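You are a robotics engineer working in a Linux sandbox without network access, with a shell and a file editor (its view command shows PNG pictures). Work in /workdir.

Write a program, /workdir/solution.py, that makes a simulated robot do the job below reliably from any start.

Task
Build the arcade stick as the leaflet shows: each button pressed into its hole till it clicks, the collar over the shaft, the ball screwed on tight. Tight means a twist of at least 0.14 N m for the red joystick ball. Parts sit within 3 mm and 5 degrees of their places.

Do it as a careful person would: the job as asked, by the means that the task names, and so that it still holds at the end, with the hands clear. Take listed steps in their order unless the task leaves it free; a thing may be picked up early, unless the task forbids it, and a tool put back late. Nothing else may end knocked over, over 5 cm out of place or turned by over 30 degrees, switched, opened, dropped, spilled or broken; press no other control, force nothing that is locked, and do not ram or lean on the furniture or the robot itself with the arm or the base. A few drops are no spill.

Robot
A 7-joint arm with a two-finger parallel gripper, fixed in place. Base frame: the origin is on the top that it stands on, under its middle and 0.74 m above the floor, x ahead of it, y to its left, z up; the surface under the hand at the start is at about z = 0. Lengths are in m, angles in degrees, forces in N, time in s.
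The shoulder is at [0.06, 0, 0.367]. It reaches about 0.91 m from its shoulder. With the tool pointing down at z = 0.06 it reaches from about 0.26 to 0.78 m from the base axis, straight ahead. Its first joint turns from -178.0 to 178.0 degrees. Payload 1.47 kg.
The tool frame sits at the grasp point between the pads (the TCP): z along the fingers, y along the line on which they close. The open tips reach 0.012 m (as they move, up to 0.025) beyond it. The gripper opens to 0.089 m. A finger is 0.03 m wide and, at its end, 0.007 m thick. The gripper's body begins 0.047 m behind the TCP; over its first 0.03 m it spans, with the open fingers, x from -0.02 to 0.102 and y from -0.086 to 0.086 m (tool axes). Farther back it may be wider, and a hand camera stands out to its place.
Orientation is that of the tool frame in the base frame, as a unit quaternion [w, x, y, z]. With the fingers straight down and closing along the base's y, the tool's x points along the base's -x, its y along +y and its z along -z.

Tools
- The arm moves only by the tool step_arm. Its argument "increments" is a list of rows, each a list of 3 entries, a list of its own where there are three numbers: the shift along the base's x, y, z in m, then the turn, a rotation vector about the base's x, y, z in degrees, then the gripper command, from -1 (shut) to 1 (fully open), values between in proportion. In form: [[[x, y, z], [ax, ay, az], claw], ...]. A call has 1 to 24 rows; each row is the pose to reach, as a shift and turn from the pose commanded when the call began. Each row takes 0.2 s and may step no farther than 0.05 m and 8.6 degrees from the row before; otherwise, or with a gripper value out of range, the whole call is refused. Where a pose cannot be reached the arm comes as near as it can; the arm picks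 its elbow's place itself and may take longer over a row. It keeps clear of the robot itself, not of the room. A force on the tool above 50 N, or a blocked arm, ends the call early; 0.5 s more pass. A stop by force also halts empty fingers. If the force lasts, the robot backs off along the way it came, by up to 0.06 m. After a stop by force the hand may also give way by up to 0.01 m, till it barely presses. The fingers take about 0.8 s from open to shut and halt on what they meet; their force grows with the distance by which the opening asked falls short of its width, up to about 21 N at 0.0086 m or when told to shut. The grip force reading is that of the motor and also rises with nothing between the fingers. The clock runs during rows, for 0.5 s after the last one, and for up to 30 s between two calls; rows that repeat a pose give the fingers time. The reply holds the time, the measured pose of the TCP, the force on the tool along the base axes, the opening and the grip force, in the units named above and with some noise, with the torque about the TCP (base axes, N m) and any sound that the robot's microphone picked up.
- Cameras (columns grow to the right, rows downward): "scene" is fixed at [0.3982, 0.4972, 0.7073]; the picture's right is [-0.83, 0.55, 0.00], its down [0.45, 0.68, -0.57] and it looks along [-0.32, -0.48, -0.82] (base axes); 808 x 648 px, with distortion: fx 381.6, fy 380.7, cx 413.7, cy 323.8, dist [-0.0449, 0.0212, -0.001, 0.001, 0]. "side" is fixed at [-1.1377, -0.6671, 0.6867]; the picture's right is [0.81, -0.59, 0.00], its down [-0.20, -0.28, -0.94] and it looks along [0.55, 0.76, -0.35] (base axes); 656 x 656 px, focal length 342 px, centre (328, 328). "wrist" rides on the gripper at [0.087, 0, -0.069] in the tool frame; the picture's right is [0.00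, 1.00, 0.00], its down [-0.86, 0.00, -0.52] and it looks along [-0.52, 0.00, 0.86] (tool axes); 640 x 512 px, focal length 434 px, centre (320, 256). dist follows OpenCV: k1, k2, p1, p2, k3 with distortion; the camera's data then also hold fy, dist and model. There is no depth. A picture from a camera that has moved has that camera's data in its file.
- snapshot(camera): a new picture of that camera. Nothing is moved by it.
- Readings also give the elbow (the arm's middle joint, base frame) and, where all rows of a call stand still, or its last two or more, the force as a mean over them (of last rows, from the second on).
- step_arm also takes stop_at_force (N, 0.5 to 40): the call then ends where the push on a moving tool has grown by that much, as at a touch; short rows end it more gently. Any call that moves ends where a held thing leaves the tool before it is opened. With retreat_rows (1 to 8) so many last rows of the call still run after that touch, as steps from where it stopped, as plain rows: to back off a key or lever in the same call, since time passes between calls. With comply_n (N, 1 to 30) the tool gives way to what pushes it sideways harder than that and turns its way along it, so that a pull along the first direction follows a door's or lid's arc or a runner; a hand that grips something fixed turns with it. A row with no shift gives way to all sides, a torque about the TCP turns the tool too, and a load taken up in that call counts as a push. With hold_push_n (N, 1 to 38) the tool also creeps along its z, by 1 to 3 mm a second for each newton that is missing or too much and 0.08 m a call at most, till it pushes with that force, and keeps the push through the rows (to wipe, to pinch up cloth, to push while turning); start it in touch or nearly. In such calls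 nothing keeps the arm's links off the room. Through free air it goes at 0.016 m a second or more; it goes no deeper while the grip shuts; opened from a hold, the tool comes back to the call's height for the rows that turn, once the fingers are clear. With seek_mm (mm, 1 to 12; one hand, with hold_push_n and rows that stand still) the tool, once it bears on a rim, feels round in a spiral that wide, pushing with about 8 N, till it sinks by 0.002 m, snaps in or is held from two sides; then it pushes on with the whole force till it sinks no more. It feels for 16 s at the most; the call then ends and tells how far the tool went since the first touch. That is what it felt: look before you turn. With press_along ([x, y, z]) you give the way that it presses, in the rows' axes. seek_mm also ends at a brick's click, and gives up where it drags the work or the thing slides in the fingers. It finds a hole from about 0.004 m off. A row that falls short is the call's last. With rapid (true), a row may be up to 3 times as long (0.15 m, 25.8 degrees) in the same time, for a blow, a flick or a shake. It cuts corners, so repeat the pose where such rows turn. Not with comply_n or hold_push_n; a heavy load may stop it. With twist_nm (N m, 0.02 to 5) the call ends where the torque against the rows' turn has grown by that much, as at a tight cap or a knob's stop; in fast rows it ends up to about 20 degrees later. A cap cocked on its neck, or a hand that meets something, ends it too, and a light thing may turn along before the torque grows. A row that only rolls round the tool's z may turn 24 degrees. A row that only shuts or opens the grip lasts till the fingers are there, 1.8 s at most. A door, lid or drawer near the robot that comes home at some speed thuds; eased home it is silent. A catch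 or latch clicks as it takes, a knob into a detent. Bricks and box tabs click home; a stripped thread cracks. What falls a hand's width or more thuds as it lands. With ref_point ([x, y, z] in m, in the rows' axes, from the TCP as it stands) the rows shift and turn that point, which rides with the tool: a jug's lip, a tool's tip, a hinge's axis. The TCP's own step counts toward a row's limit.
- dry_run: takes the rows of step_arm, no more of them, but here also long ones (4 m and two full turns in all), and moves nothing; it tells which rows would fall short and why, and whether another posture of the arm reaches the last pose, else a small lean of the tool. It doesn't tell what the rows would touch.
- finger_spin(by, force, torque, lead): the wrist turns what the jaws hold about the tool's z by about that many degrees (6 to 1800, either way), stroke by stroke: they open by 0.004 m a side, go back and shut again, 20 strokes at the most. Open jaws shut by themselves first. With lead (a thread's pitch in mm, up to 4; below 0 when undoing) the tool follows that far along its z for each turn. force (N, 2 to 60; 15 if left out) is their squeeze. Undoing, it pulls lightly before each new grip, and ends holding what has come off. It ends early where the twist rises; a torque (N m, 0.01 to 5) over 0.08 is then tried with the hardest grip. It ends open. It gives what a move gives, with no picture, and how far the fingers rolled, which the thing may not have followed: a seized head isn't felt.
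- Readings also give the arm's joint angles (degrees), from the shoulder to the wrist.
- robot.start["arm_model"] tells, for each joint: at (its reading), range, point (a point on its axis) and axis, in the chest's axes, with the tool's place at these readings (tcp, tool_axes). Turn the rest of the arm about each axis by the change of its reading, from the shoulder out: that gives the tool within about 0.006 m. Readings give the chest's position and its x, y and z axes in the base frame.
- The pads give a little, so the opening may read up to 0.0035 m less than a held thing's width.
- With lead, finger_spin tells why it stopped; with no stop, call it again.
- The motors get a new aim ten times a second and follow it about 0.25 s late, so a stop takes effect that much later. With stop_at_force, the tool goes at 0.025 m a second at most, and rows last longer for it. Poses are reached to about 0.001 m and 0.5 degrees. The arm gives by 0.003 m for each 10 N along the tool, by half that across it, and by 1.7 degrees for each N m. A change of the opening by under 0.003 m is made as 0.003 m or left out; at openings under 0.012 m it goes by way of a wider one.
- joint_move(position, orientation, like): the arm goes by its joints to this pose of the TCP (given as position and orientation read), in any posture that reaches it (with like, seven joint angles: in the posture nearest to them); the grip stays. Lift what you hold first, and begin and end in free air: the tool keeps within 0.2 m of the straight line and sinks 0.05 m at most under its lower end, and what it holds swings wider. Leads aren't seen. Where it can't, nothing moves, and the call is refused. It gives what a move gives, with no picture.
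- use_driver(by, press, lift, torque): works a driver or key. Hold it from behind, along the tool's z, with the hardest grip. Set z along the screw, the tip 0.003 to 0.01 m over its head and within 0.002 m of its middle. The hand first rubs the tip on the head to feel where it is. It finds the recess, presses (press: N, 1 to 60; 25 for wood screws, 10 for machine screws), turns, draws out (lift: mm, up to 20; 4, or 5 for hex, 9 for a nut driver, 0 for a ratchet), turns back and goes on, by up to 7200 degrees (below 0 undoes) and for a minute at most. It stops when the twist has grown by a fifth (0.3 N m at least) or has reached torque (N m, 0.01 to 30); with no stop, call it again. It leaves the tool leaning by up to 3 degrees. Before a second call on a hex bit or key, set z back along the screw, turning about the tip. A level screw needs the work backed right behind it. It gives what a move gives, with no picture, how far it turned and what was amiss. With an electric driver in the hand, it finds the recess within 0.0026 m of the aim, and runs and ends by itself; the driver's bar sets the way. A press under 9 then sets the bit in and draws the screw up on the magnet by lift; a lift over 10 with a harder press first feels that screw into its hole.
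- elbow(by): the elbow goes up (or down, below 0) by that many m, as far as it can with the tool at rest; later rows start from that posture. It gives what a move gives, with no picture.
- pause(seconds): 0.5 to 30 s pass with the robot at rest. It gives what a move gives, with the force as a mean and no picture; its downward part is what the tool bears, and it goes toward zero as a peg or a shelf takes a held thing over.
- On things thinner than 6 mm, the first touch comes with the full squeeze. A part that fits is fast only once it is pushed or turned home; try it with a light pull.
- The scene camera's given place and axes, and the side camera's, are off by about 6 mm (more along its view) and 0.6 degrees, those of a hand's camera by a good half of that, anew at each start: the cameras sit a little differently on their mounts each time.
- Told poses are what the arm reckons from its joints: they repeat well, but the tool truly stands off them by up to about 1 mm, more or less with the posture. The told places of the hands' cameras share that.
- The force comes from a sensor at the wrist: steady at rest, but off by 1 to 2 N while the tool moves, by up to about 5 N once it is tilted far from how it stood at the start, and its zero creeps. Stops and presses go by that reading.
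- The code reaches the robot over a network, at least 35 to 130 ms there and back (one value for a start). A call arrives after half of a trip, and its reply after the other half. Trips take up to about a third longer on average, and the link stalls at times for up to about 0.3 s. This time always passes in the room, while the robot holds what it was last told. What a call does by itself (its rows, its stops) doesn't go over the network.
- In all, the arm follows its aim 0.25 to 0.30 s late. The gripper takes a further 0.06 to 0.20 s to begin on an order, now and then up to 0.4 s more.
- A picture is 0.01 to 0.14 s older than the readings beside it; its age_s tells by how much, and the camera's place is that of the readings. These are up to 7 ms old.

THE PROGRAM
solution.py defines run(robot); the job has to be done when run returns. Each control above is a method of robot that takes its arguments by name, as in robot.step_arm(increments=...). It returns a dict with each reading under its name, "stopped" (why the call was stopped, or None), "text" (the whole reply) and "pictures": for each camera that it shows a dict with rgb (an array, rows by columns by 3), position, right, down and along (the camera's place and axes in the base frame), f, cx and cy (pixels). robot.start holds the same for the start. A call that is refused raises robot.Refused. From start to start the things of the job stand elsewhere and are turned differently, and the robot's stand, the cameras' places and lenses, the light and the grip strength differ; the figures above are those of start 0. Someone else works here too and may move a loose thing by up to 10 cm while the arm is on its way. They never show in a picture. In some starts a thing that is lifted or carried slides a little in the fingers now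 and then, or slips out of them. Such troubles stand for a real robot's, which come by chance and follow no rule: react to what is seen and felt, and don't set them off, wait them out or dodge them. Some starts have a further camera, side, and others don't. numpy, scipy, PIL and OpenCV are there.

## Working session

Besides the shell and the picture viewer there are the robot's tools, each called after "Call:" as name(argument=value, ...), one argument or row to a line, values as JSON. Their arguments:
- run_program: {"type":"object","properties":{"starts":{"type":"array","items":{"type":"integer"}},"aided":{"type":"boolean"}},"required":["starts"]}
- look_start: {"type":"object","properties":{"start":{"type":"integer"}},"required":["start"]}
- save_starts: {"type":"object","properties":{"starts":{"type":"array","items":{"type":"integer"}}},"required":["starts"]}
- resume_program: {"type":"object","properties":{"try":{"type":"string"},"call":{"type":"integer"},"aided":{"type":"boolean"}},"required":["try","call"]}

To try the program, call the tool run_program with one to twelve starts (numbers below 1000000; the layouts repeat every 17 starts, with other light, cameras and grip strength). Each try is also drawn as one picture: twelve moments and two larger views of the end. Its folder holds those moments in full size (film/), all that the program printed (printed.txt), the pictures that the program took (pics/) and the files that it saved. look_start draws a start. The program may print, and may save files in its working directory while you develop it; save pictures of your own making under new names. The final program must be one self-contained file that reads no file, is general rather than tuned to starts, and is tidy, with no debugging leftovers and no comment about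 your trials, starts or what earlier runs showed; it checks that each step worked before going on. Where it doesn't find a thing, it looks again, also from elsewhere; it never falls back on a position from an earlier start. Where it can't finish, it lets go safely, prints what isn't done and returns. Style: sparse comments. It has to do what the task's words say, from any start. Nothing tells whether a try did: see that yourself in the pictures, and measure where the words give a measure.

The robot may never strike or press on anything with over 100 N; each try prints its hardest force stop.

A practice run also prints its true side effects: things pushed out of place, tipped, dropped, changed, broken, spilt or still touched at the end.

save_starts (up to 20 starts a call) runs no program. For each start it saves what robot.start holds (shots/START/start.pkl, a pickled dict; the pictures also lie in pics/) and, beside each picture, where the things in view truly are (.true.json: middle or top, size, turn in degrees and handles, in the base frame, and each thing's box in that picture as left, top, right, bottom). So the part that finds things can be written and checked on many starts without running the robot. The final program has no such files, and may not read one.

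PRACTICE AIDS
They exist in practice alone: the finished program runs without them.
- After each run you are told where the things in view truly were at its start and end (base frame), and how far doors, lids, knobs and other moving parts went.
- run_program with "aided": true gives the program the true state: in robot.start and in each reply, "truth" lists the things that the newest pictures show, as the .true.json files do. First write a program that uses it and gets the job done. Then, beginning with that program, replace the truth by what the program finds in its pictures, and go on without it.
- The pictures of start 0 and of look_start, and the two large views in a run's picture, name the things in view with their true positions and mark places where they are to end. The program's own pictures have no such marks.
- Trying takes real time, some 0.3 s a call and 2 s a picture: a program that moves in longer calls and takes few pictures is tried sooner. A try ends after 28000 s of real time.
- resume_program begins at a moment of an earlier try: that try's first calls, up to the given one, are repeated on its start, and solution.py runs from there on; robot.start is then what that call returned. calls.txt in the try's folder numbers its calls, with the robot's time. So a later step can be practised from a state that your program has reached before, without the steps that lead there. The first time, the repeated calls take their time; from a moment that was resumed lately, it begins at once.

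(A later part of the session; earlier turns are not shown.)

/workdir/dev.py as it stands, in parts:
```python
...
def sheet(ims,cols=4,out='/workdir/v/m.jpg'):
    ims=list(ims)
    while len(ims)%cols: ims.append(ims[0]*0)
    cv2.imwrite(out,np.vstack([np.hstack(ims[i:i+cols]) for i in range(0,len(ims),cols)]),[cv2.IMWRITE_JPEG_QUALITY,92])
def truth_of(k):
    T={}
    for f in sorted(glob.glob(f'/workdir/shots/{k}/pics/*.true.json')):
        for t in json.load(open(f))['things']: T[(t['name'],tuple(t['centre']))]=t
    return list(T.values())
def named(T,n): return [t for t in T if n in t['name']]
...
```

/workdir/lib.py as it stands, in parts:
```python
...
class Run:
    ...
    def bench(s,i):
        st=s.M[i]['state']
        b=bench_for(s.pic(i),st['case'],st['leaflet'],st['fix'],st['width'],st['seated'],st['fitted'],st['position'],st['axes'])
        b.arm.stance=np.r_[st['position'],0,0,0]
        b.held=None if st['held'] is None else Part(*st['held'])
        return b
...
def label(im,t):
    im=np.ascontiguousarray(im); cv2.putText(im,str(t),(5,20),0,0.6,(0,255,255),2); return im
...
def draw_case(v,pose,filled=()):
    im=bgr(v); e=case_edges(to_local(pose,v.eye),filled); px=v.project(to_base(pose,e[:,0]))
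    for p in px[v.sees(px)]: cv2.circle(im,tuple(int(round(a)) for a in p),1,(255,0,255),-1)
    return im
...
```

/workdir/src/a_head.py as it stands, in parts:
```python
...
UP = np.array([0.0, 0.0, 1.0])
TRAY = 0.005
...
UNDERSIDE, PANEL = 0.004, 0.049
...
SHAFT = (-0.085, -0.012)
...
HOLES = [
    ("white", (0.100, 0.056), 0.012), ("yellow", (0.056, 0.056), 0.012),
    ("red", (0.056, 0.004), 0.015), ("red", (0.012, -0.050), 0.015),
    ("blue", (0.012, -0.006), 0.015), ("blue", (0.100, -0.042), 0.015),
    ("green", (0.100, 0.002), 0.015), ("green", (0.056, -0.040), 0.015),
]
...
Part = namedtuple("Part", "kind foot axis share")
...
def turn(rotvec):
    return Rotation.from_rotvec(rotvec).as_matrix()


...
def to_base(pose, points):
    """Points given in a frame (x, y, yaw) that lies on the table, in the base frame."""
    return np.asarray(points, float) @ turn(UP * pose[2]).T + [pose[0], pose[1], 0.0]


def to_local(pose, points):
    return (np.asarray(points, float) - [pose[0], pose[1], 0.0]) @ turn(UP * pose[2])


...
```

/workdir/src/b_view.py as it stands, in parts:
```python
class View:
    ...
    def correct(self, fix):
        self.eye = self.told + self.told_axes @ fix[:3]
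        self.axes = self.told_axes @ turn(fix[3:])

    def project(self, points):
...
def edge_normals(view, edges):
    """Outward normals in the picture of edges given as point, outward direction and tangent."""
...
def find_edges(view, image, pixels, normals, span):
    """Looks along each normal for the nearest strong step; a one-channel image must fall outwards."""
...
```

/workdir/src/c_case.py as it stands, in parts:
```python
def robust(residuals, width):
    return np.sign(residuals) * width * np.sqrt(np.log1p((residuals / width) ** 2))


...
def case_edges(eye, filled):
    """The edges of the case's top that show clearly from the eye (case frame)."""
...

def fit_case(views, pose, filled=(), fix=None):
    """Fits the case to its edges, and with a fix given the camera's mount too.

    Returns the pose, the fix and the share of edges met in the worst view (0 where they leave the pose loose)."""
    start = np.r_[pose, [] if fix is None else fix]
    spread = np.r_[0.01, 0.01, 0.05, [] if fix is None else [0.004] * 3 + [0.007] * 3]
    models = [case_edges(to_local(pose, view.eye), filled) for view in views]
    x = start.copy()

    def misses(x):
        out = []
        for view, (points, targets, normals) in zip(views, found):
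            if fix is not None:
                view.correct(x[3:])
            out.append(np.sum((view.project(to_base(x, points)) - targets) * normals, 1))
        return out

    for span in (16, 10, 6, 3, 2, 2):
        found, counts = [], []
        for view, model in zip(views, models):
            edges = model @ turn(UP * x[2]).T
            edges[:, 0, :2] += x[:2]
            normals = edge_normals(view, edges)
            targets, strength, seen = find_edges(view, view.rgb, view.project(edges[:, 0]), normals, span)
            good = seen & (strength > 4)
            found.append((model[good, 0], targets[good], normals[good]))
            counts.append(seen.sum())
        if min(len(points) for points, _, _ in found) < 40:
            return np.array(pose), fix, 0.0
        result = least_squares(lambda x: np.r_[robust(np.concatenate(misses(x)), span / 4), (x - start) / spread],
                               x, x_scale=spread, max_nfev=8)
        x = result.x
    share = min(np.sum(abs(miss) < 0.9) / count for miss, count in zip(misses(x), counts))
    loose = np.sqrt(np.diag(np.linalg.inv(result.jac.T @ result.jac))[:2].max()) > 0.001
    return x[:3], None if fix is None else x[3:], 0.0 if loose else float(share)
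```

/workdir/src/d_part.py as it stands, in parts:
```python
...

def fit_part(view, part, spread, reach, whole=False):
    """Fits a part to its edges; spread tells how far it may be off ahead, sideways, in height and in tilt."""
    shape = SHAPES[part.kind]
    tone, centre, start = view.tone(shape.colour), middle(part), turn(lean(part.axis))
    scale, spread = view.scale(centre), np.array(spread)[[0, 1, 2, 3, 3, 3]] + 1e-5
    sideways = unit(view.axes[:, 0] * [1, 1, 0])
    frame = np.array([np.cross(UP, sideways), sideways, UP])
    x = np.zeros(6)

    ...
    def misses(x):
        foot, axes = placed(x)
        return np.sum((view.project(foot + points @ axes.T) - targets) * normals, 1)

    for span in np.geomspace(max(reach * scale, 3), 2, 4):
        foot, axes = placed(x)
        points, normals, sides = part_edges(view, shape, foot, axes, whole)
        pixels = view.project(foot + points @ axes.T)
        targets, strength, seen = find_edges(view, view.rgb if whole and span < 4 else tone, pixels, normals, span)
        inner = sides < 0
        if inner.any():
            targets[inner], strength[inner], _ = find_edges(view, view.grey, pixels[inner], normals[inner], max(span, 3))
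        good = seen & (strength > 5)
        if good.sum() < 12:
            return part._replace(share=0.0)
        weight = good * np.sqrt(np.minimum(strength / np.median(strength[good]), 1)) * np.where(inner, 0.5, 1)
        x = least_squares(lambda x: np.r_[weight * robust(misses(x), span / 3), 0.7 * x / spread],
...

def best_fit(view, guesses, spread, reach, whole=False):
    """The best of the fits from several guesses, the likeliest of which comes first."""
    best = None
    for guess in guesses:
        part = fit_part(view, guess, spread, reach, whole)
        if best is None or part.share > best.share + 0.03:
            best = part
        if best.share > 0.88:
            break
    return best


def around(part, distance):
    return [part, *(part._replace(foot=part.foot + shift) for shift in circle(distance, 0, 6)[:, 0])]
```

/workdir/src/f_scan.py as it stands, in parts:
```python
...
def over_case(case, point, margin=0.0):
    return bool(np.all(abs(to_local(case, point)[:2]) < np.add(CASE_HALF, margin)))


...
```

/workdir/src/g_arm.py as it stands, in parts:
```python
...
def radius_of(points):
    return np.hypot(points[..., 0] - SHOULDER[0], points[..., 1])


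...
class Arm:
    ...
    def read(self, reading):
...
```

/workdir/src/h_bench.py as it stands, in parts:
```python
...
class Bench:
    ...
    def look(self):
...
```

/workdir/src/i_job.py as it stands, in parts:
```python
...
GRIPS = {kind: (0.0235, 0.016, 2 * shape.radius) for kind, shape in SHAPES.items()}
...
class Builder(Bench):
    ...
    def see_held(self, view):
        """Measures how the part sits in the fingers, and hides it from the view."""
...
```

```bash
cd /workdir && cat shots/8/pics/*scene*.true.json | head -c 2500; ls shots/8 shots/8/pics; nproc; free -g
```

```text
{"time_s": 0.0, "things": [{"name": "arcade stick case", "centre": [0.279, 0.23, 0.041], "size": [0.28, 0.17, 0.082], "yaw": -109.0, "tilt": 0, "foot_top_z": [0.0, 0.082], "box": [309, 339, 400, 459]}, {"name": "white dust collar", "centre": [0.328, 0.468, 0.013], "size": [0.038, 0.038, 0.016], "yaw": -87.0, "tilt": 0, "foot_top_z": [0.005, 0.021], "box": [350, 499, 369, 521]}, {"name": "red joystick ball", "centre": [0.325, 0.54, 0.022], "size": [0.035, 0.035, 0.034], "yaw": -87.0, "tilt": 0, "foot_top_z": [0.005, 0.039], "box": [357, 541, 376, 564]}, {"name": "large red snap-in button", "centre": [0.215, 0.534, 0.02], "size": [0.034, 0.034, 0.031], "yaw": -87.0, "tilt": 0, "foot_top_z": [0.005, 0.036], "box": [413, 520, 430, 540]}, {"name": "large blue snap-in button", "centre": [0.274, 0.465, 0.02], "size": [0.034, 0.034, 0.031], "yaw": -87.0, "tilt": 0, "foot_top_z": [0.005, 0.036], "box": [376, 490, 393, 509]}, {"name": "large green snap-in button", "centre": [0.221, -0.001, 0.02], "size": [0.034, 0.034, 0.031], "yaw": -93.0, "tilt": 0, "foot_top_z": [0.005, 0.036], "box": [359, 309, 372, 321]}, {"name": "large red snap-in button", "centre": [0.219, 0.462, 0.02], "size": [0.034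, 0.034, 0.031], "yaw": -87.0, "tilt": 0, "foot_top_z": [0.005, 0.036], "box": [402, 481, 418, 500]}, {"name": "large blue snap-in button", "centre": [0.27, 0.537, 0.02], "size": [0.034, 0.034, 0.031], "yaw": -87.0, "tilt": 0, "foot_top_z": [0.005, 0.036], "box": [385, 530, 403, 552]}, {"name": "large green snap-in button", "centre": [0.217, -0.073, 0.02], "size": [0.034, 0.034, 0.031], "yaw": -93.0, "tilt": 0, "foot_top_z": [0.005, 0.036], "box": [357, 290, 368, 302]}, {"name": "small yellow snap-in button", "centre": [0.328, -0.037, 0.02], "size": [0.028, 0.028, 0.031], "yaw": 137.0, "tilt": 0, "foot_top_z": [0.005, 0.036], "box": [322, 308, 333, 320]}, {"name": "small white snap-in button", "centre": [0.319, -0.099, 0.02], "size": [0.028, 0.028, 0.031], "yaw": 96.0, "tilt": 0, "foot_top_z": [0.005, 0.036], "box": [323, 292, 333, 303]}, {"name": "arcade stick leaflet", "centre": [0.536, 0.208, 0.133], "size": [0.42, 0.193, 0.265], "yaw": -88.0, "tilt": 0, "foot_top_z": [0.0, 0.265], "box": [122, 289, 307, 532]}, {"name": "button tray", "centre": [0.274, -0.041, 0.006], "size": [0.144, 0.176, 0.012], "yaw": -93.0, "tilt": 0, "foot_top_z": [0.0, 0.012], "box": [316, 288, 380, 339]}]}shots/8:
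pics
start.pkl

shots/8/pics:
000_scene.json
000_scene.png
000_scene.true.json
000_side.json
000_side.png
000_side.true.json
000_wrist.json
000_wrist.png
000_wrist.true.json
2
               total        used        free      shared  buff/cache   available
Mem:               3           0           3           0           0           3
Swap:              0           0           0
```

```bash
cd /workdir && cat > t_lay.py <<'E'
exec(open('lib.py').read())
for k in range(17):
    T=truth_of(k); c=named(T,'case')[0]; case=np.r_[c['centre'][:2],np.radians(c['yaw'])]
    s=''
    for col in ('white snap','yellow','red snap','blue','green','collar','ball'):
        ps=sorted(set(round(float(radius_of(np.array(t['centre']))),2) for t in named(T,col)))
        cc=col.split()[0]
        hs=sorted(round(float(radius_of(to_base(case,[*h[1],0]))),3) for h in HOLES if h[0]==cc) or [round(float(radius_of(to_base(case,[*SHAFT,0]))),3)]
        s+=f' {cc[0]}:'+','.join('%.2f'%p for p in ps)+'>'+','.join('%.2f'%p for p in hs)
    print('%2d'%k,s)
E
python3 t_lay.py; grep -n -B3 -A1 "REFUSED" runs/011_start3/trace.txt | cut -c1-220 | head -30; grep -n "joint" runs/011_start*/trace.txt | cut -c1-200 | head -60
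```

```text
 0  w:0.29>0.28 y:0.23>0.29 r:0.44,0.51>0.22,0.24 b:0.47,0.53>0.18,0.26 g:0.18,0.23>0.20,0.23 c:0.49>0.32 b:0.56>0.32
 1  w:0.41>0.40 y:0.41,0.58>0.39 r:0.33,0.38>0.28,0.34 b:0.37,0.41>0.30,0.32 g:0.32,0.36>0.29,0.34 c:0.41>0.32 b:0.45>0.32
 2  w:0.38>0.26 y:0.42>0.26 r:0.33,0.39>0.15,0.20 b:0.36,0.42>0.17,0.20 g:0.29,0.35>0.16,0.21 c:0.40>0.23 b:0.45>0.23
 3  w:0.30>0.32 y:0.33,0.76>0.34 r:0.49,0.56>0.27,0.29 b:0.52,0.58>0.23,0.30 g:0.21,0.22>0.25,0.27 c:0.55>0.36 b:0.61>0.36
 4  w:0.29>0.27 y:0.31>0.30 r:0.51,0.58>0.26,0.27 b:0.54,0.60>0.20,0.29 g:0.21,0.24>0.23,0.24 c:0.57>0.38 b:0.63>0.38
 5  w:0.39>0.32 y:0.35>0.31 r:0.34,0.40>0.20,0.26 b:0.38,0.43>0.22,0.24 g:0.30,0.43>0.21,0.27 c:0.42>0.25 b:0.47>0.25
 6  w:0.29>0.28 y:0.24,0.69>0.29 r:0.42,0.48>0.22,0.25 b:0.44,0.50>0.19,0.26 g:0.17,0.22>0.21,0.23 c:0.47>0.32 b:0.53>0.32
 7  w:0.33>0.30 y:0.29>0.29 r:0.34,0.40>0.19,0.24 b:0.37,0.42>0.20,0.24 g:0.25,0.30>0.20,0.24 c:0.40>0.27 b:0.46>0.27
 8  w:0.28>0.27 y:0.27>0.30 r:0.49,0.56>0.27,0.29 b:0.51,0.58>0.21,0.30 g:0.16,0.17>0.23,0.25 c:0.54>0.39 b:0.60>0.39
 9  w:0.27>0.37 y:0.32>0.39 r:0.49,0.56>0.33,0.35 b:0.52,0.58>0.28,0.36 g:0.22>0.31,0.32 c:0.56>0.42 b:0.61>0.42
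10  w:0.38>0.35 y:0.32,0.68>0.36 r:0.43,0.50>0.26,0.30 b:0.46,0.52>0.26,0.31 g:0.24,0.28>0.26,0.30 c:0.49>0.34 b:0.55>0.34
11  w:0.33>0.43 y:0.38>0.46 r:0.65,0.71>0.43,0.45 b:0.67,0.73>0.37,0.47 g:0.27,0.30>0.40,0.41 c:0.70>0.55 b:0.76>0.55
12  w:0.36>0.34 y:0.31,0.68>0.35 r:0.41,0.47>0.27,0.30 b:0.44,0.50>0.24,0.31 g:0.25,0.28>0.26,0.29 c:0.48>0.36 b:0.54>0.36
13  w:0.30>0.34 y:0.24,0.61>0.34 r:0.35,0.42>0.24,0.28 b:0.38,0.44>0.24,0.28 g:0.28,0.34>0.24,0.28 c:0.42>0.31 b:0.47>0.31
14  w:0.34>0.29 y:0.30,0.83>0.30 r:0.42,0.48>0.22,0.25 b:0.45,0.51>0.19,0.26 g:0.25,0.27>0.21,0.24 c:0.48>0.31 b:0.54>0.31
15  w:0.39>0.27 y:0.34>0.27 r:0.34,0.40>0.19,0.22 b:0.38,0.43>0.17,0.23 g:0.30,0.35>0.18,0.21 c:0.42>0.28 b:0.47>0.28
16  w:0.32>0.34 y:0.33>0.37 r:0.55,0.62>0.34,0.35 b:0.58,0.64>0.28,0.37 g:0.22,0.23>0.30,0.31 c:0.61>0.45 b:0.67>0.45
201->> approach 0.13355982980739933
202-97 step_ 22  t=140.5 [323.4  62.4 225.7] F [0.2 0.3 0.2] Tz 0.01 w=33.7 J [9, -32, 4, 164, 3, 48, 84]  
203-98 step_ 2  t=141.5 [327.2  40.6 230.6] F [-0.1 -0.2  0. ] Tz 0.01 w=33.7 J [5, -33, 3, 163, 2, 49, 87]  
204:99 joint_move REFUSED it found no way there; nothing moved
205-!! approach the arm can't change its posture (it found no way there; nothing moved)
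--
209->> hover (0.056, 0.004) 0.049
210->> approach 0.13355982980739933
211-101 step_ 2  t=143.8 [326.4  40.8 229.1] F [0.  0.3 0.3] Tz 0.01 w=33.7 J [5, -33, 3, 164, 2, 49, 88]  
212:102 joint_move REFUSED it found no way there; nothing moved
213-!! approach the arm can't change its posture (it found no way there; nothing moved)
--
217->> hover (0.056, 0.004) 0.049
218->> approach 0.13355982980739933
219-104 step_ 2  t=146.2 [326.7  40.7 230.1] F [ 0.   0.2 -0.1] Tz 0.01 w=33.7 J [5, -33, 3, 163, 2, 49, 87]  
220:105 joint_move REFUSED it found no way there; nothing moved
221-!! approach the arm can't change its posture (it found no way there; nothing moved)
--
225->> hover (0.056, 0.004) 0.049
226->> approach 0.13355982980739933
227-107 step_ 2  t=148.6 [326.6  40.9 230.1] F [-0.2  0.5 -0.4] Tz 0.0 w=33.7 J [4, -33, 4, 163, 2, 49, 88]  
228:108 joint_move REFUSED it found no way there; nothing moved
229-!! approach the arm can't change its posture (it found no way there; nothing moved)
--
233->> hover (0.056, 0.004) 0.049
234->> approach 0.13355982980739933
235-110 step_ 2  t=150.9 [327.   40.7 229.7] F [ 0.1  0.5 -0.1] Tz 0.01 w=33.7 J [4, -33, 4, 163, 3, 49, 87]  
236:111 joint_move REFUSED it found no way there; nothing moved
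237-!! approach the arm can't change its posture (it found no way there; nothing moved)
--
runs/011_start1/trace.txt:5:3 joint 0  t=4.9 [ 305.5 -234.8  330.1] F [ 0.3 -0.2  0.3] Tz 0.01 w=88.8 J [-41, -25, -2, 141, 0, 64, -89]  
runs/011_start1/trace.txt:10:7 joint 0  t=10.3 [ 283.3 -213.2  309.7] F [ 0.1 -0.1  0.2] Tz 0.01 w=88.8 J [-44, -31, 0, 148, 0, 62, 89]  
runs/011_start1/trace.txt:142:65 joint 0  t=98.9 [328.9 -24.2 230.1] F [0.1 0.  0.1] Tz 0.0 w=49.9 J [-100, 9, 102, 136, 166, -46, -74]  
runs/011_start10/trace.txt:5:3 joint 0  t=4.4 [ 364.4 -151.1  329.1] F [-0.2  0.2 -0.1] Tz 0.0 w=88.9 J [-24, -25, -1, 140, 0, 64, -89]  
runs/011_start10/trace.txt:10:7 joint 0  t=10.0 [ 349.6 -142.9  310.5] F [ 0.1 -0.1  0. ] Tz 0.0 w=88.9 J [-27, -28, 0, 146, 0, 62, 89]  
runs/011_start10/trace.txt:141:64 joint 0  t=99.5 [326.2 -43.6 229.8] F [-0.1 -0.6 -0.4] Tz 0.0 w=49.9 J [-103, 10, 100, 136, 166, -46, -74]  
runs/011_start10/trace.txt:498:239 dry would fall short: row 18, 19, 20, 21, 22, 23, 24 (row 18: joint 6, 7 at its end (1 is at the shoulder); short by 0.001 m and 7.0 degrees; another posture of the 
runs/011_start10/trace.txt:499:240 dry would fall short: row 18, 19, 20, 21, 22, 23, 24 (row 18: joint 6, 7 at its end (1 is at the shoulder); short by 0.001 m and 14.0 degrees; another posture of the
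runs/011_start10/trace.txt:500:241 dry would fall short: row 17, 18, 19, 20, 21, 22, 23, 24 (row 17: joint 6, 7 at its end (1 is at the shoulder); short by 0.001 m and 14.0 degrees; another posture of
runs/011_start10/trace.txt:501:242 dry would fall short: row 16, 17, 18, 19, 20, 21, 22, 23, 24 (row 16: joint 6, 7 at its end (1 is at the shoulder); short by 0.001 m and 14.0 degrees; another postur
runs/011_start10/trace.txt:502:243 dry would fall short: row 15, 16, 17, 18, 19, 20, 21, 22, 23 (row 15: joint 6, 7 at its end (1 is at the shoulder); short by 0.001 m and 14.0 degrees; another postur
runs/011_start10/trace.txt:503:244 dry would fall short: row 14, 15, 16, 17, 18, 19, 20, 21, 22, 23, 24 (row 14: joint 6, 7 at its end (1 is at the shoulder); short by 0.001 m and 15.0 degrees; anothe
runs/011_start10/trace.txt:505:246 step_ 22  t=493.8 [358.7 -32.6 190.2] F [-0.3  0.2 -0.6] Tz 0.0 w=51.2 J [-71, 86, 101, 142, 101, -94, -175]  ['out of reach, approached as far as the arm can: row 1
runs/011_start10/trace.txt:506:247 step_ 16  t=494.7 [358.6 -32.7 190.3] F [-0.4  0.2 -0.4] Tz 0.0 w=51.2 J [-71, 86, 101, 142, 101, -94, -175]  ['out of reach, approached as far as the arm can: row 1
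runs/011_start10/trace.txt:512:249 dry would fall short: row 1, 2, 3, 4, 5, 6, 7, 8, 9, 10, 11 (row 1: joint 6, 7 at its end (1 is at the shoulder); short by 0.008 m and 7.0 degrees; another posture o
runs/011_start10/trace.txt:513:250 dry would fall short: row 1, 2, 3, 4, 5, 6, 7, 8, 9, 10, 11, 12, 13 (row 1: joint 6, 7 at its end (1 is at the shoulder); short by 0.007 m and 7.0 degrees; another p
runs/011_start10/trace.txt:514:251 dry would fall short: row 1, 2, 3, 4, 5, 6, 7, 8, 9, 10, 11, 12, 13, 14, 15 (row 1: joint 6, 7 at its end (1 is at the shoulder); short by 0.006 m and 7.0 degrees; a
runs/011_start10/trace.txt:515:252 dry would fall short: row 1, 2, 3, 4, 5, 6, 7, 8, 9, 10, 11, 12, 13, 14, 15, 16, 17, 18, 19 (row 1: joint 6, 7 at its end (1 is at the shoulder); short by 0.005 m an
runs/011_start10/trace.txt:516:253 dry would fall short: row 1, 2, 3, 4, 5, 6, 7, 8, 9, 10, 11, 12, 13, 14, 15, 16, 17, 18, 19, 20, 21, 22, 23 (row 1: joint 6, 7 at its end (1 is at the shoulder); sho
runs/011_start10/trace.txt:517:254 dry would fall short: row 1, 2, 3, 4, 5, 6, 7, 8, 9, 10, 11, 12, 13, 14, 15, 16, 17, 18, 19, 20, 21, 22 (row 1: joint 6, 7 at its end (1 is at the shoulder); short b
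runs/011_start10/trace.txt:518:255 step_ 22  t=497.7 [358.  -31.9 209.8] F [-0.6  0.3 -0.3] Tz -0.01 w=51.2 J [-70, 84, 104, 141, 104, -94, -175]  ['out of reach, approached as far as the arm can: row
runs/011_start10/trace.txt:519:256 step_ 6  t=498.6 [356.9 -30.6 209.8] F [-0.6  0.1 -0.3] Tz -0.01 w=51.2 J [-70, 84, 104, 141, 104, -94, -175]  ['out of reach, approached as far as the arm can: row 
runs/011_start11/trace.txt:5:3 joint 0  t=3.9 [ 317.1 -222.9  330.2] F [ 0.   0.5 -0.3] Tz 0.0 w=88.9 J [-40, -25, 0, 141, 0, 64, 90]  
runs/011_start11/trace.txt:10:7 joint 0  t=9.9 [ 422.1 -315.6  309.3] F [ 0.   0.1 -0.1] Tz 0.0 w=88.9 J [-41, 3, 0, 116, 0, 60, -90]  
runs/011_start11/trace.txt:326:157 joint 0  t=209.2 [326.6 -44.1 229.8] F [-0.1  0.4  0.3] Tz 0.0 w=50.2 J [85, 9, -100, 135, -167, -46, 75]  
runs/011_start11/trace.txt:417:201 joint 0  t=267.7 [327.3 -37.1 230.1] F [0.  0.2 0.4] Tz 0.0 w=33.8 J [-7, -33, 0, 163, 0, 49, -89]  
runs/011_start3/trace.txt:5:3 joint 0  t=3.4 [318.3 222.  330.2] F [0.2 0.  0.3] Tz 0.0 w=88.7 J [40, -25, 0, 140, 0, 64, -90]  
runs/011_start3/trace.txt:10:7 joint 0  t=8.8 [291.8 200.4 309.1] F [-0.4  0.4  0.5] Tz 0.01 w=88.7 J [38, -31, 2, 149, 1, 62, 88]  
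runs/011_start3/trace.txt:39:20 joint 0  t=35.8 [327.3 -38.  230.1] F [-0.2  0.2  0. ] Tz 0.02 w=44.0 J [-102, 9, 100, 135, 167, -46, -74]  
runs/011_start3/trace.txt:187:88 joint 0  t=124.8 [329.9   5.5 230. ] F [0.1 0.1 0.4] Tz 0.01 w=50.0 J [0, -33, 1, 163, 0, 49, 89]  
runs/011_start3/trace.txt:204:99 joint_move REFUSED it found no way there; nothing moved
runs/011_start3/trace.txt:212:102 joint_move REFUSED it found no way there; nothing moved
runs/011_start3/trace.txt:220:105 joint_move REFUSED it found no way there; nothing moved
runs/011_start3/trace.txt:228:108 joint_move REFUSED it found no way there; nothing moved
runs/011_start3/trace.txt:236:111 joint_move REFUSED it found no way there; nothing moved
runs/011_start3/trace.txt:244:114 joint_move REFUSED it found no way there; nothing moved
runs/011_start4/trace.txt:5:3 joint 0  t=3.9 [303.7 236.5 329.9] F [-0.1  0.  -0.1] Tz 0.0 w=88.9 J [44, -25, 0, 141, 0, 64, -90]  
runs/011_start4/trace.txt:10:7 joint 0  t=9.9 [276.7 211.6 309.9] F [ 0.   0.  -0.3] Tz -0.01 w=88.9 J [42, -32, 2, 149, 1, 63, 88]  
runs/011_start4/trace.txt:53:23 joint 0  t=44.8 [329.7 -11.5 229.9] F [-0.1 -0.2 -0.4] Tz -0.01 w=43.9 J [-96, 9, 100, 135, 167, -46, -75]  
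runs/011_start4/trace.txt:187:89 joint 0  t=135.8 [328.3  31.1 230.2] F [ 0.2 -0.2 -0.4] Tz -0.02 w=49.9 J [5, -33, 1, 163, 1, 49, 89]  
runs/011_start4/trace.txt:204:100 joint_move REFUSED it found no way there; nothing moved
runs/011_start4/trace.txt:212:103 joint_move REFUSED it found no way there; nothing moved
runs/011_start4/trace.txt:220:106 joint_move REFUSED it found no way there; nothing moved
runs/011_start4/trace.txt:228:109 joint_move REFUSED it found no way there; nothing moved
runs/011_start4/trace.txt:236:112 joint_move REFUSED it found no way there; nothing moved
runs/011_start4/trace.txt:244:115 joint_move REFUSED it found no way there; nothing moved
runs/011_start5/trace.txt:5:3 joint 0  t=3.4 [ 335.1 -199.7  329.5] F [ 0.  -0.5 -0.2] Tz 0.0 w=88.7 J [-37, -25, 0, 140, 0, 64, 89]  
runs/011_start5/trace.txt:10:7 joint 0  t=9.5 [ 269.8 -151.5  310.9] F [-0.3 -0.3 -0.3] Tz 0.0 w=88.7 J [-33, -43, -1, 155, -1, 67, -89]  
runs/011_start5/trace.txt:103:45 joint 0  t=71.6 [325.9 -47.2 230.4] F [-0.3 -0.4 -0.3] Tz 0.01 w=43.5 J [-103, 9, 99, 135, 167, -46, -74]  
runs/011_start6/trace.txt:5:3 joint 0  t=3.9 [317.9 221.5 330.5] F [-0.3  0.2 -0.4] Tz 0.0 w=88.7 J [40, -25, 0, 140, 0, 64, -90]  
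runs/011_start6/trace.txt:10:7 joint 0  t=10.4 [269.5 178.8 310.9] F [ 0.   0.2 -0.2] Tz 0.0 w=88.7 J [38, -39, 1, 153, 1, 65, 88]  
runs/011_start6/trace.txt:54:24 joint 0  t=48.5 [322.2 -64.9 230.6] F [-0.4 -0.2 -0.6] Tz -0.01 w=44.0 J [79, 9, -99, 135, -167, -46, 75]  
runs/011_start7/trace.txt:5:3 joint 0  t=4.3 [395.6  55.7 330.2] F [-0.1  0.  -0.1] Tz 0.0 w=89.0 J [9, -25, 0, 140, 0, 64, -89]  
runs/011_start7/trace.txt:10:7 joint 0  t=10.4 [314.2  41.7 308.9] F [-0.1  0.1 -0.1] Tz 0.0 w=89.0 J [7, -43, 1, 156, 1, 67, 89]  
runs/011_start7/trace.txt:41:21 joint 0  t=43.7 [329.5 -12.8 229.8] F [-1.2  0.8  0.2] Tz -0.02 w=44.2 J [91, 9, -100, 136, -167, -46, 74]  
runs/011_start8/trace.txt:5:3 joint 0  t=3.5 [289.2 250.4 329.6] F [ 0.3 -0.4  0.2] Tz 0.0 w=88.8 J [50, -25, -2, 140, -1, 64, -89]  
runs/011_start8/trace.txt:10:7 joint 0  t=8.9 [276.8 237.6 309.6] F [0.3 0.1 0.3] Tz -0.01 w=88.8 J [44, -28, 2, 146, 1, 61, 88]  
runs/011_start8/trace.txt:78:34 joint 0  t=67.0 [329.  -22.1 229.9] F [-0.1 -0.7  0.3] Tz 0.0 w=44.0 J [89, 9, -99, 135, -167, -46, 74]  
runs/011_start8/trace.txt:109:52 joint 0  t=83.3 [324.5  52.8 230.4] F [-0.1 -0.8  0.5] Tz 0.01 w=44.0 J [103, 12, -100, 136, -163, -47, 70]  
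runs/011_start8/trace.txt:117:60 joint 0  t=88.8 [324.7  53.  229.6] F [-0.3 -0.6  0.4] Tz 0.0 w=44.0 J [12, -33, 0, 163, 0, 49, -89]  
```

```bash
cd /workdir && python3 - <<'E'
import re
p='src/c_case.py'; s=open(p).read()
old=s[s.index('def fit_case'):]
new='''def fit_case(views, pose, filled=(), fix=None):
    """Fits the case to its edges, and with a fix given the camera's mount too.

    Returns the pose, the fix and the share of edges met in the worst view (0 where they leave the pose loose)."""
    start = np.r_[pose, 0.0, [] if fix is None else fix]
    spread = np.r_[0.01, 0.01, 0.05, 0.0003, [] if fix is None else [0.004] * 3 + [0.007] * 3]
    models = [case_edges(to_local(pose, view.eye), filled) for view in views]
    x = start.copy()

    def misses(x):
        out = []
        for view, (points, targets, normals) in zip(views, found):
            if fix is not None:
                view.correct(x[4:])
            out.append(np.sum((view.project(to_base(x, points) + x[3] * UP) - targets) * normals, 1))
        return out

    for span in (16, 10, 6, 3, 2, 2):
        found, counts = [], []
        for view, model in zip(views, models):
            edges = model @ turn(UP * x[2]).T
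            edges[:, 0] += x[[0, 1, 3]]
            normals = edge_normals(view, edges)
            targets, strength, seen = find_edges(view, view.rgb, view.project(edges[:, 0]), normals, span)
            good = seen & (strength > 4)
            found.append((model[good, 0], targets[good], normals[good]))
            counts.append(seen.sum())
        if min(len(points) for points, _, _ in found) < 40:
            return np.array(pose), fix, 0.0
        result = least_squares(lambda x: np.r_[robust(np.concatenate(misses(x)), span / 4), (x - start) / spread],
                               x, x_scale=spread, max_nfev=8)
        x = result.x
    limits = [max(0.9, 0.00035 * view.focal[0] / (view.eye[2] - PANEL)) for view in views]
    share = min(np.sum(abs(miss) < limit) / count for miss, limit, count in zip(misses(x), limits, counts))
    loose = np.sqrt(np.diag(np.linalg.inv(result.jac.T @ result.jac))[:2].max()) > 0.001
    fit_case.dz = x[3]
    return x[:3], None if fix is None else x[4:], 0.0 if loose else float(share)
'''
open('/tmp/old_case.py','w').write(old.replace('def fit_case','def fit_case_old'))
open(p,'w').write(s.replace(old,new))
E
cat > t_case3.py <<'E'
exec(open('lib.py').read()); exec(open('/tmp/old_case.py').read())
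for name in sys.argv[1:]:
    R=Run(name); out=[]
    for i,m in enumerate(R.M):
        st=m['state']
        if m['cam']!='wrist' or st is None or st['case'] is None or st['position'][2]>0.14 or not over_case(st['case'],st['position']) or not st['fix'].any(): continue
        b=R.bench(i); v=b.look()
        if b.held is not None:
            b.grasped=b.held
            try: b.see_held(v)
            except Setback: pass
        a,_,s0=fit_case_old([v],b.case,b.seated); c,_,s1=fit_case([v],b.case,b.seated)
        p=to_local(a,st['position'])*[1,1,0]
        d=(to_base(c,p)-to_base(a,p))[:2]*1000
        # negative: case moved by 22 and 44 mm
        neg=[]
        for sh in ((0.022,0.01),(0.044,0),(0,0.044),(-0.03,-0.03)):
            g=np.r_[to_base(a,[*sh,0])[:2],a[2]]
            e,_,s=fit_case([v],g,b.seated); neg.append(s if np.linalg.norm((e-c)[:2])>0.003 else 0)
        c,_,s1=fit_case([v],b.case,b.seated)
        out.append((i,s0,s1,fit_case.dz*1000,np.hypot(*d),max(neg)))
    o=np.array(out); print(name,len(o),'old min/med %.2f %.2f new %.2f %.2f dz %.2f..%.2f shift med/max %.2f %.2f neg %.2f'%(o[:,1].min(),np.median(o[:,1]),o[:,2].min(),np.median(o[:,2]),o[:,3].min(),o[:,3].max(),np.median(o[:,4]),o[:,4].max(),o[:,5].max()), o[o[:,2].argmin(),0])
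E
(python3 t_case3.py 011_start5 011_start8 011_start9 011_start1 011_start3 & python3 t_case3.py 011_start4 011_start6 011_start7 011_start10 011_start11; wait)
```

```text
011_start5 21 old min/med 0.40 0.63 new 0.84 0.91 dz 0.05..0.99 shift med/max 0.27 0.69 neg 0.58 35.0
011_start8 10 old min/med 0.56 0.76 new 0.87 0.93 dz 0.02..0.51 shift med/max 0.12 0.41 neg 0.55 28.0
011_start9 32 old min/med 0.62 0.87 new 0.68 0.90 dz -0.27..0.52 shift med/max 0.04 0.23 neg 0.63 61.0
011_start1 29 old min/med 0.37 0.68 new 0.67 0.90 dz 0.29..0.88 shift med/max 0.28 0.43 neg 0.57 51.0
011_start3 9 old min/med 0.69 0.82 new 0.81 0.90 dz 0.21..0.54 shift med/max 0.12 0.24 neg 0.55 22.0
011_start4 9 old min/med 0.83 0.90 new 0.90 0.92 dz -0.11..0.12 shift med/max 0.01 0.05 neg 0.63 17.0
011_start6 29 old min/med 0.34 0.72 new 0.72 0.93 dz 0.13..0.80 shift med/max 0.16 0.87 neg 0.58 52.0
011_start7 29 old min/med 0.41 0.72 new 0.66 0.87 dz 0.13..0.58 shift med/max 0.16 0.28 neg 0.52 52.0
011_start10 29 old min/med 0.63 0.85 new 0.67 0.91 dz -0.69..0.47 shift med/max 0.09 0.27 neg 0.53 51.0
011_start11 29 old min/med 0.58 0.87 new 0.69 0.94 dz -0.98..0.55 shift med/max 0.05 0.26 neg 0.57 56.0
```

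```bash
cd /workdir && cat > t_case4.py <<'E'
exec(open('lib.py').read())
ims=[]
for name in '011_start9 011_start1 011_start6 011_start7 011_start10 011_start11'.split():
    R=Run(name); out=[]
    for i,m in enumerate(R.M):
        st=m['state']
        if m['cam']!='wrist' or st is None or st['case'] is None or st['position'][2]>0.2 or not over_case(st['case'],st['position'],0.03) or not st['fix'].any(): continue
        b=R.bench(i); v=b.look()
        if b.held is not None:
            b.grasped=b.held
            try: b.see_held(v)
            except Setback: pass
        c,_,s1=fit_case([v],b.case,b.seated)
        out.append('%d:%.2f'%(i,s1))
        if s1<0.78: ims.append(label(cv2.resize(draw_case(v,c,b.seated),(480,384),interpolation=cv2.INTER_AREA),f'{name[-7:]} {i} {s1:.2f}'))
    print(name,' '.join(out))
sheet(ims[:12],4)
E
python3 t_case4.py
```

```text
011_start9 4:0.65 5:0.92 10:0.99 11:0.92 19:0.95 20:0.97 21:0.90 24:0.94 25:0.96 26:0.88 29:0.88 30:0.92 31:0.82 34:0.89 35:0.91 36:0.88 39:0.94 40:1.00 41:0.86 44:0.91 45:0.86 46:0.86 49:0.95 50:0.99 51:0.85 54:1.00 55:1.00 56:0.90 57:0.83 60:0.69 61:0.68 62:0.73 65:0.71 66:0.69 67:0.68 68:0.64
011_start1 4:0.76 5:0.92 10:0.99 11:1.00 12:0.87 15:0.99 16:0.99 17:0.91 20:0.89 21:0.90 22:0.88 25:0.90 26:0.94 27:0.90 30:0.86 31:0.98 32:0.91 35:0.90 36:0.89 37:0.82 40:0.93 41:0.91 42:0.86 45:0.96 46:1.00 47:0.87 50:0.70 51:0.67 52:0.73 55:0.83 56:0.83 57:0.82 58:0.79
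011_start6 4:0.68 5:0.87 10:1.00 11:0.99 12:0.88 15:0.95 16:0.96 17:0.90 20:0.93 21:0.99 22:0.87 25:0.95 26:0.98 27:0.92 30:0.98 31:0.99 32:0.87 35:0.93 36:0.89 37:0.80 40:0.99 41:0.97 42:0.82 45:0.98 46:1.00 47:0.90 50:0.78 51:0.79 52:0.72 55:0.81 56:0.78 57:0.82 58:0.81
011_start7 4:0.69 5:0.94 9:0.99 10:0.99 11:0.87 14:0.93 15:0.95 16:0.85 20:0.91 21:0.84 22:0.74 26:0.95 27:0.98 28:0.87 31:0.99 32:0.99 33:0.86 36:0.81 37:0.80 38:0.74 41:0.93 42:0.96 43:0.87 46:0.97 47:1.00 48:0.89 51:0.67 52:0.66 53:0.70 56:0.73 57:0.74 58:0.80 59:0.80
011_start10 4:0.68 5:0.91 10:1.00 11:1.00 12:0.91 15:0.99 16:0.99 17:0.88 20:0.93 21:0.90 22:0.82 25:0.98 26:0.96 27:0.91 30:0.97 31:0.99 32:0.88 35:0.86 36:0.94 37:0.87 40:0.95 41:0.92 42:0.90 45:0.98 46:0.99 47:0.86 50:0.71 51:0.67 52:0.70 55:0.89 56:0.87 57:0.64 58:0.66 59:0.64
011_start11 4:0.85 5:0.98 9:1.00 10:1.00 11:0.91 14:0.97 15:0.98 16:0.88 20:0.95 21:1.00 22:0.90 26:0.93 27:0.94 28:0.87 31:1.00 32:1.00 33:0.88 36:0.94 37:0.95 38:0.89 41:0.99 42:1.00 43:0.88 46:0.97 47:0.98 48:0.87 51:0.70 52:0.84 53:0.73 56:0.69 57:0.84 58:0.70 59:0.72
```

View /workdir/v/m.jpg

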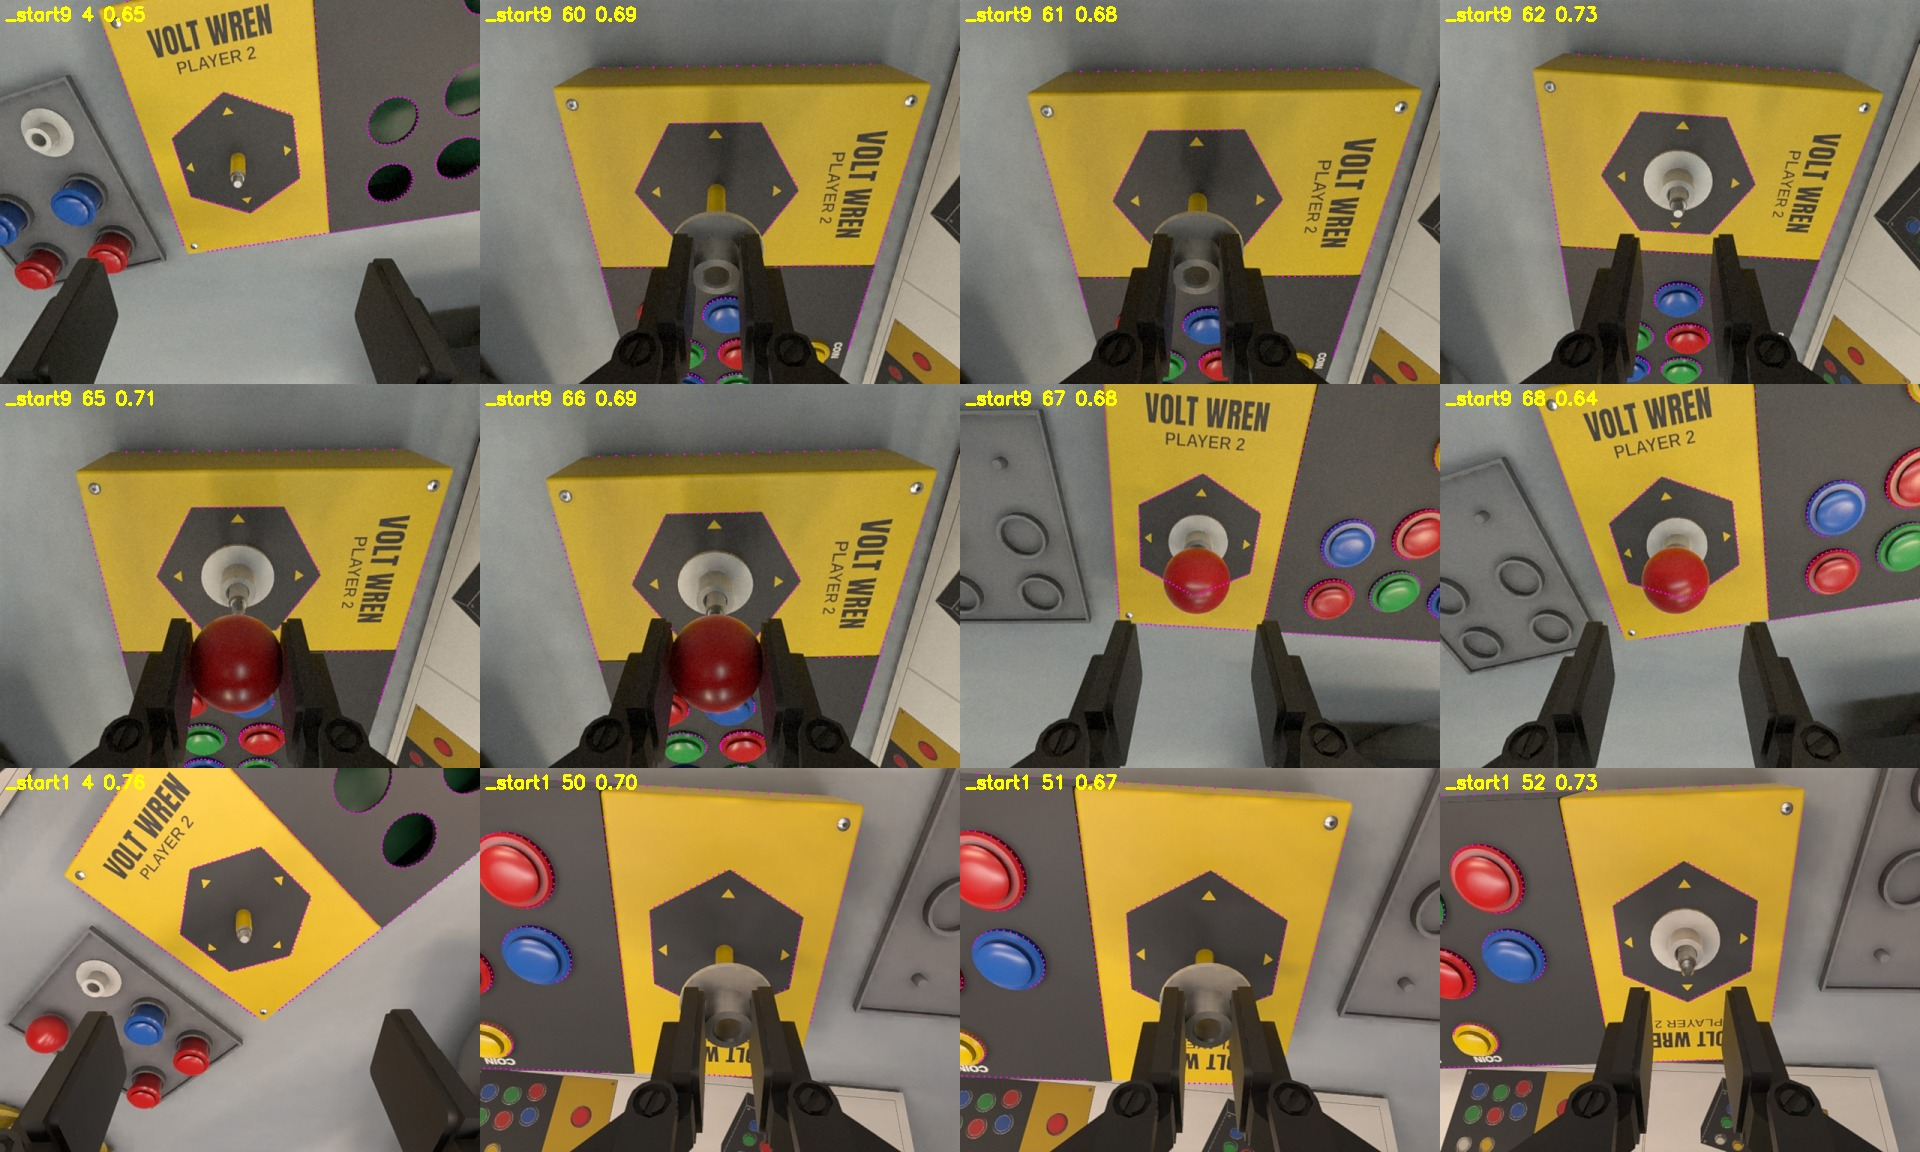

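```bash
cd /workdir && cat > t_aim.py <<'E'
exec(open('lib.py').read())
src=open('src/d_part.py').read(); f=src[src.index('def fit_part'):src.index('def best_fit')]
exec(f.replace('def fit_part','def fit_rgb').replace('whole and span < 4','span < 4'))
exec(f.replace('def fit_part','def fit_rgb2').replace('view.rgb if whole and span < 4 else tone','view.rgb'))
KN={'white snap':'white','yellow':'yellow','red snap':'red','blue':'blue','green':'green','collar':'collar','ball':'ball'}
rows=[]
for name in sys.argv[1:]:
    R=Run(name)
    for i,m in enumerate(R.M):
        st=m['state']
        if m['cam']!='wrist' or st is None or st['case'] is None or st['position'][2]>0.05 or st['held'] is not None: continue
        b=R.bench(i); v=b.look()
        t=min([t for t in m['truth'] if any(k in t['name'] for k in KN)],key=lambda t:np.linalg.norm(np.array(t['centre'][:2])-st['position'][:2]))
        kind=[KN[k] for k in KN if k in t['name']][0]
        p=b.arm.position+b.arm.axes[:,2]*GRIPS[kind][1]
        part=Part(kind,np.r_[p[:2],TRAY],UP,0)
        res=[]
        for fn in (fit_part,fit_rgb,fit_rgb2):
            best=max((fn(v,g,(0.004,0.004,0.002,0),0.003) for g in around(part,0.004)[:1]),key=lambda p:p.share)
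            res.append('%.2f %s'%(best.share,(best.foot-part.foot)*1000))
            rows.append(best.share)
        if min(rows[-3:])<0.7: print(name,i,kind,' | '.join(res))
r=np.array(rows).reshape(-1,3); print(len(r),r.min(0),np.median(r,0))
E
(python3 t_aim.py 011_start5 011_start8 011_start9 011_start1 011_start3 & python3 t_aim.py 011_start4 011_start6 011_start7 011_start10 011_start11; wait)
```

```text
011_start5 9 white 0.62 [-0.16 -0.58  1.51] | 0.93 [-0.28 -0.5   1.38] | 0.93 [-0.28 -0.5   1.38]
011_start8 13 white 0.35 [-1.03 -0.63  0.7 ] | 0.96 [-0.92 -0.8   0.47] | 0.95 [-0.91 -0.81  0.47]
011_start8 20 white 0.58 [-1.91 -0.89  1.17] | 0.84 [-1.71 -0.87  0.94] | 0.85 [-1.69 -0.87  0.92]
011_start9 9 white 0.45 [-0.57  1.79  0.89] | 0.98 [-0.31  1.45  0.4 ] | 0.98 [-0.31  1.45  0.41]
011_start9 33 red 1.00 [0.11 1.08 0.22] | 0.95 [0.14 1.09 0.2 ] | 0.58 [-5.68 -3.34 -5.32]
011_start3 24 red 1.00 [-0.23  0.44 -0.07] | 0.97 [-0.27  0.42 -0.16] | 0.56 [-5.14 -3.64 -4.91]
34 [0.35 0.84 0.56] [0.95 0.96 0.95]
011_start4 9 white 0.67 [ 0.54 -0.64  0.5 ] | 0.91 [ 0.71 -0.6   0.3 ] | 0.91 [ 0.71 -0.6   0.3 ]
011_start6 9 white 0.56 [-0.4   1.63  1.06] | 0.91 [-0.25  1.38  0.73] | 0.91 [-0.25  1.39  0.73]
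011_start7 40 green 1.00 [1.37 1.12 0.31] | 0.95 [1.49 1.13 0.43] | 0.60 [-5.56 -0.18 -5.38]
011_start10 9 white 0.64 [-0.71 -0.52  0.4 ] | 0.93 [-0.8  -0.52  0.29] | 0.93 [-0.8  -0.52  0.29]
011_start10 39 green 0.95 [-1.81 -0.    0.45] | 0.92 [-1.83 -0.04  0.47] | 0.64 [-0.52 -0.08 -1.07]
44 [0.56 0.82 0.6 ] [0.93 0.97 0.97]
```

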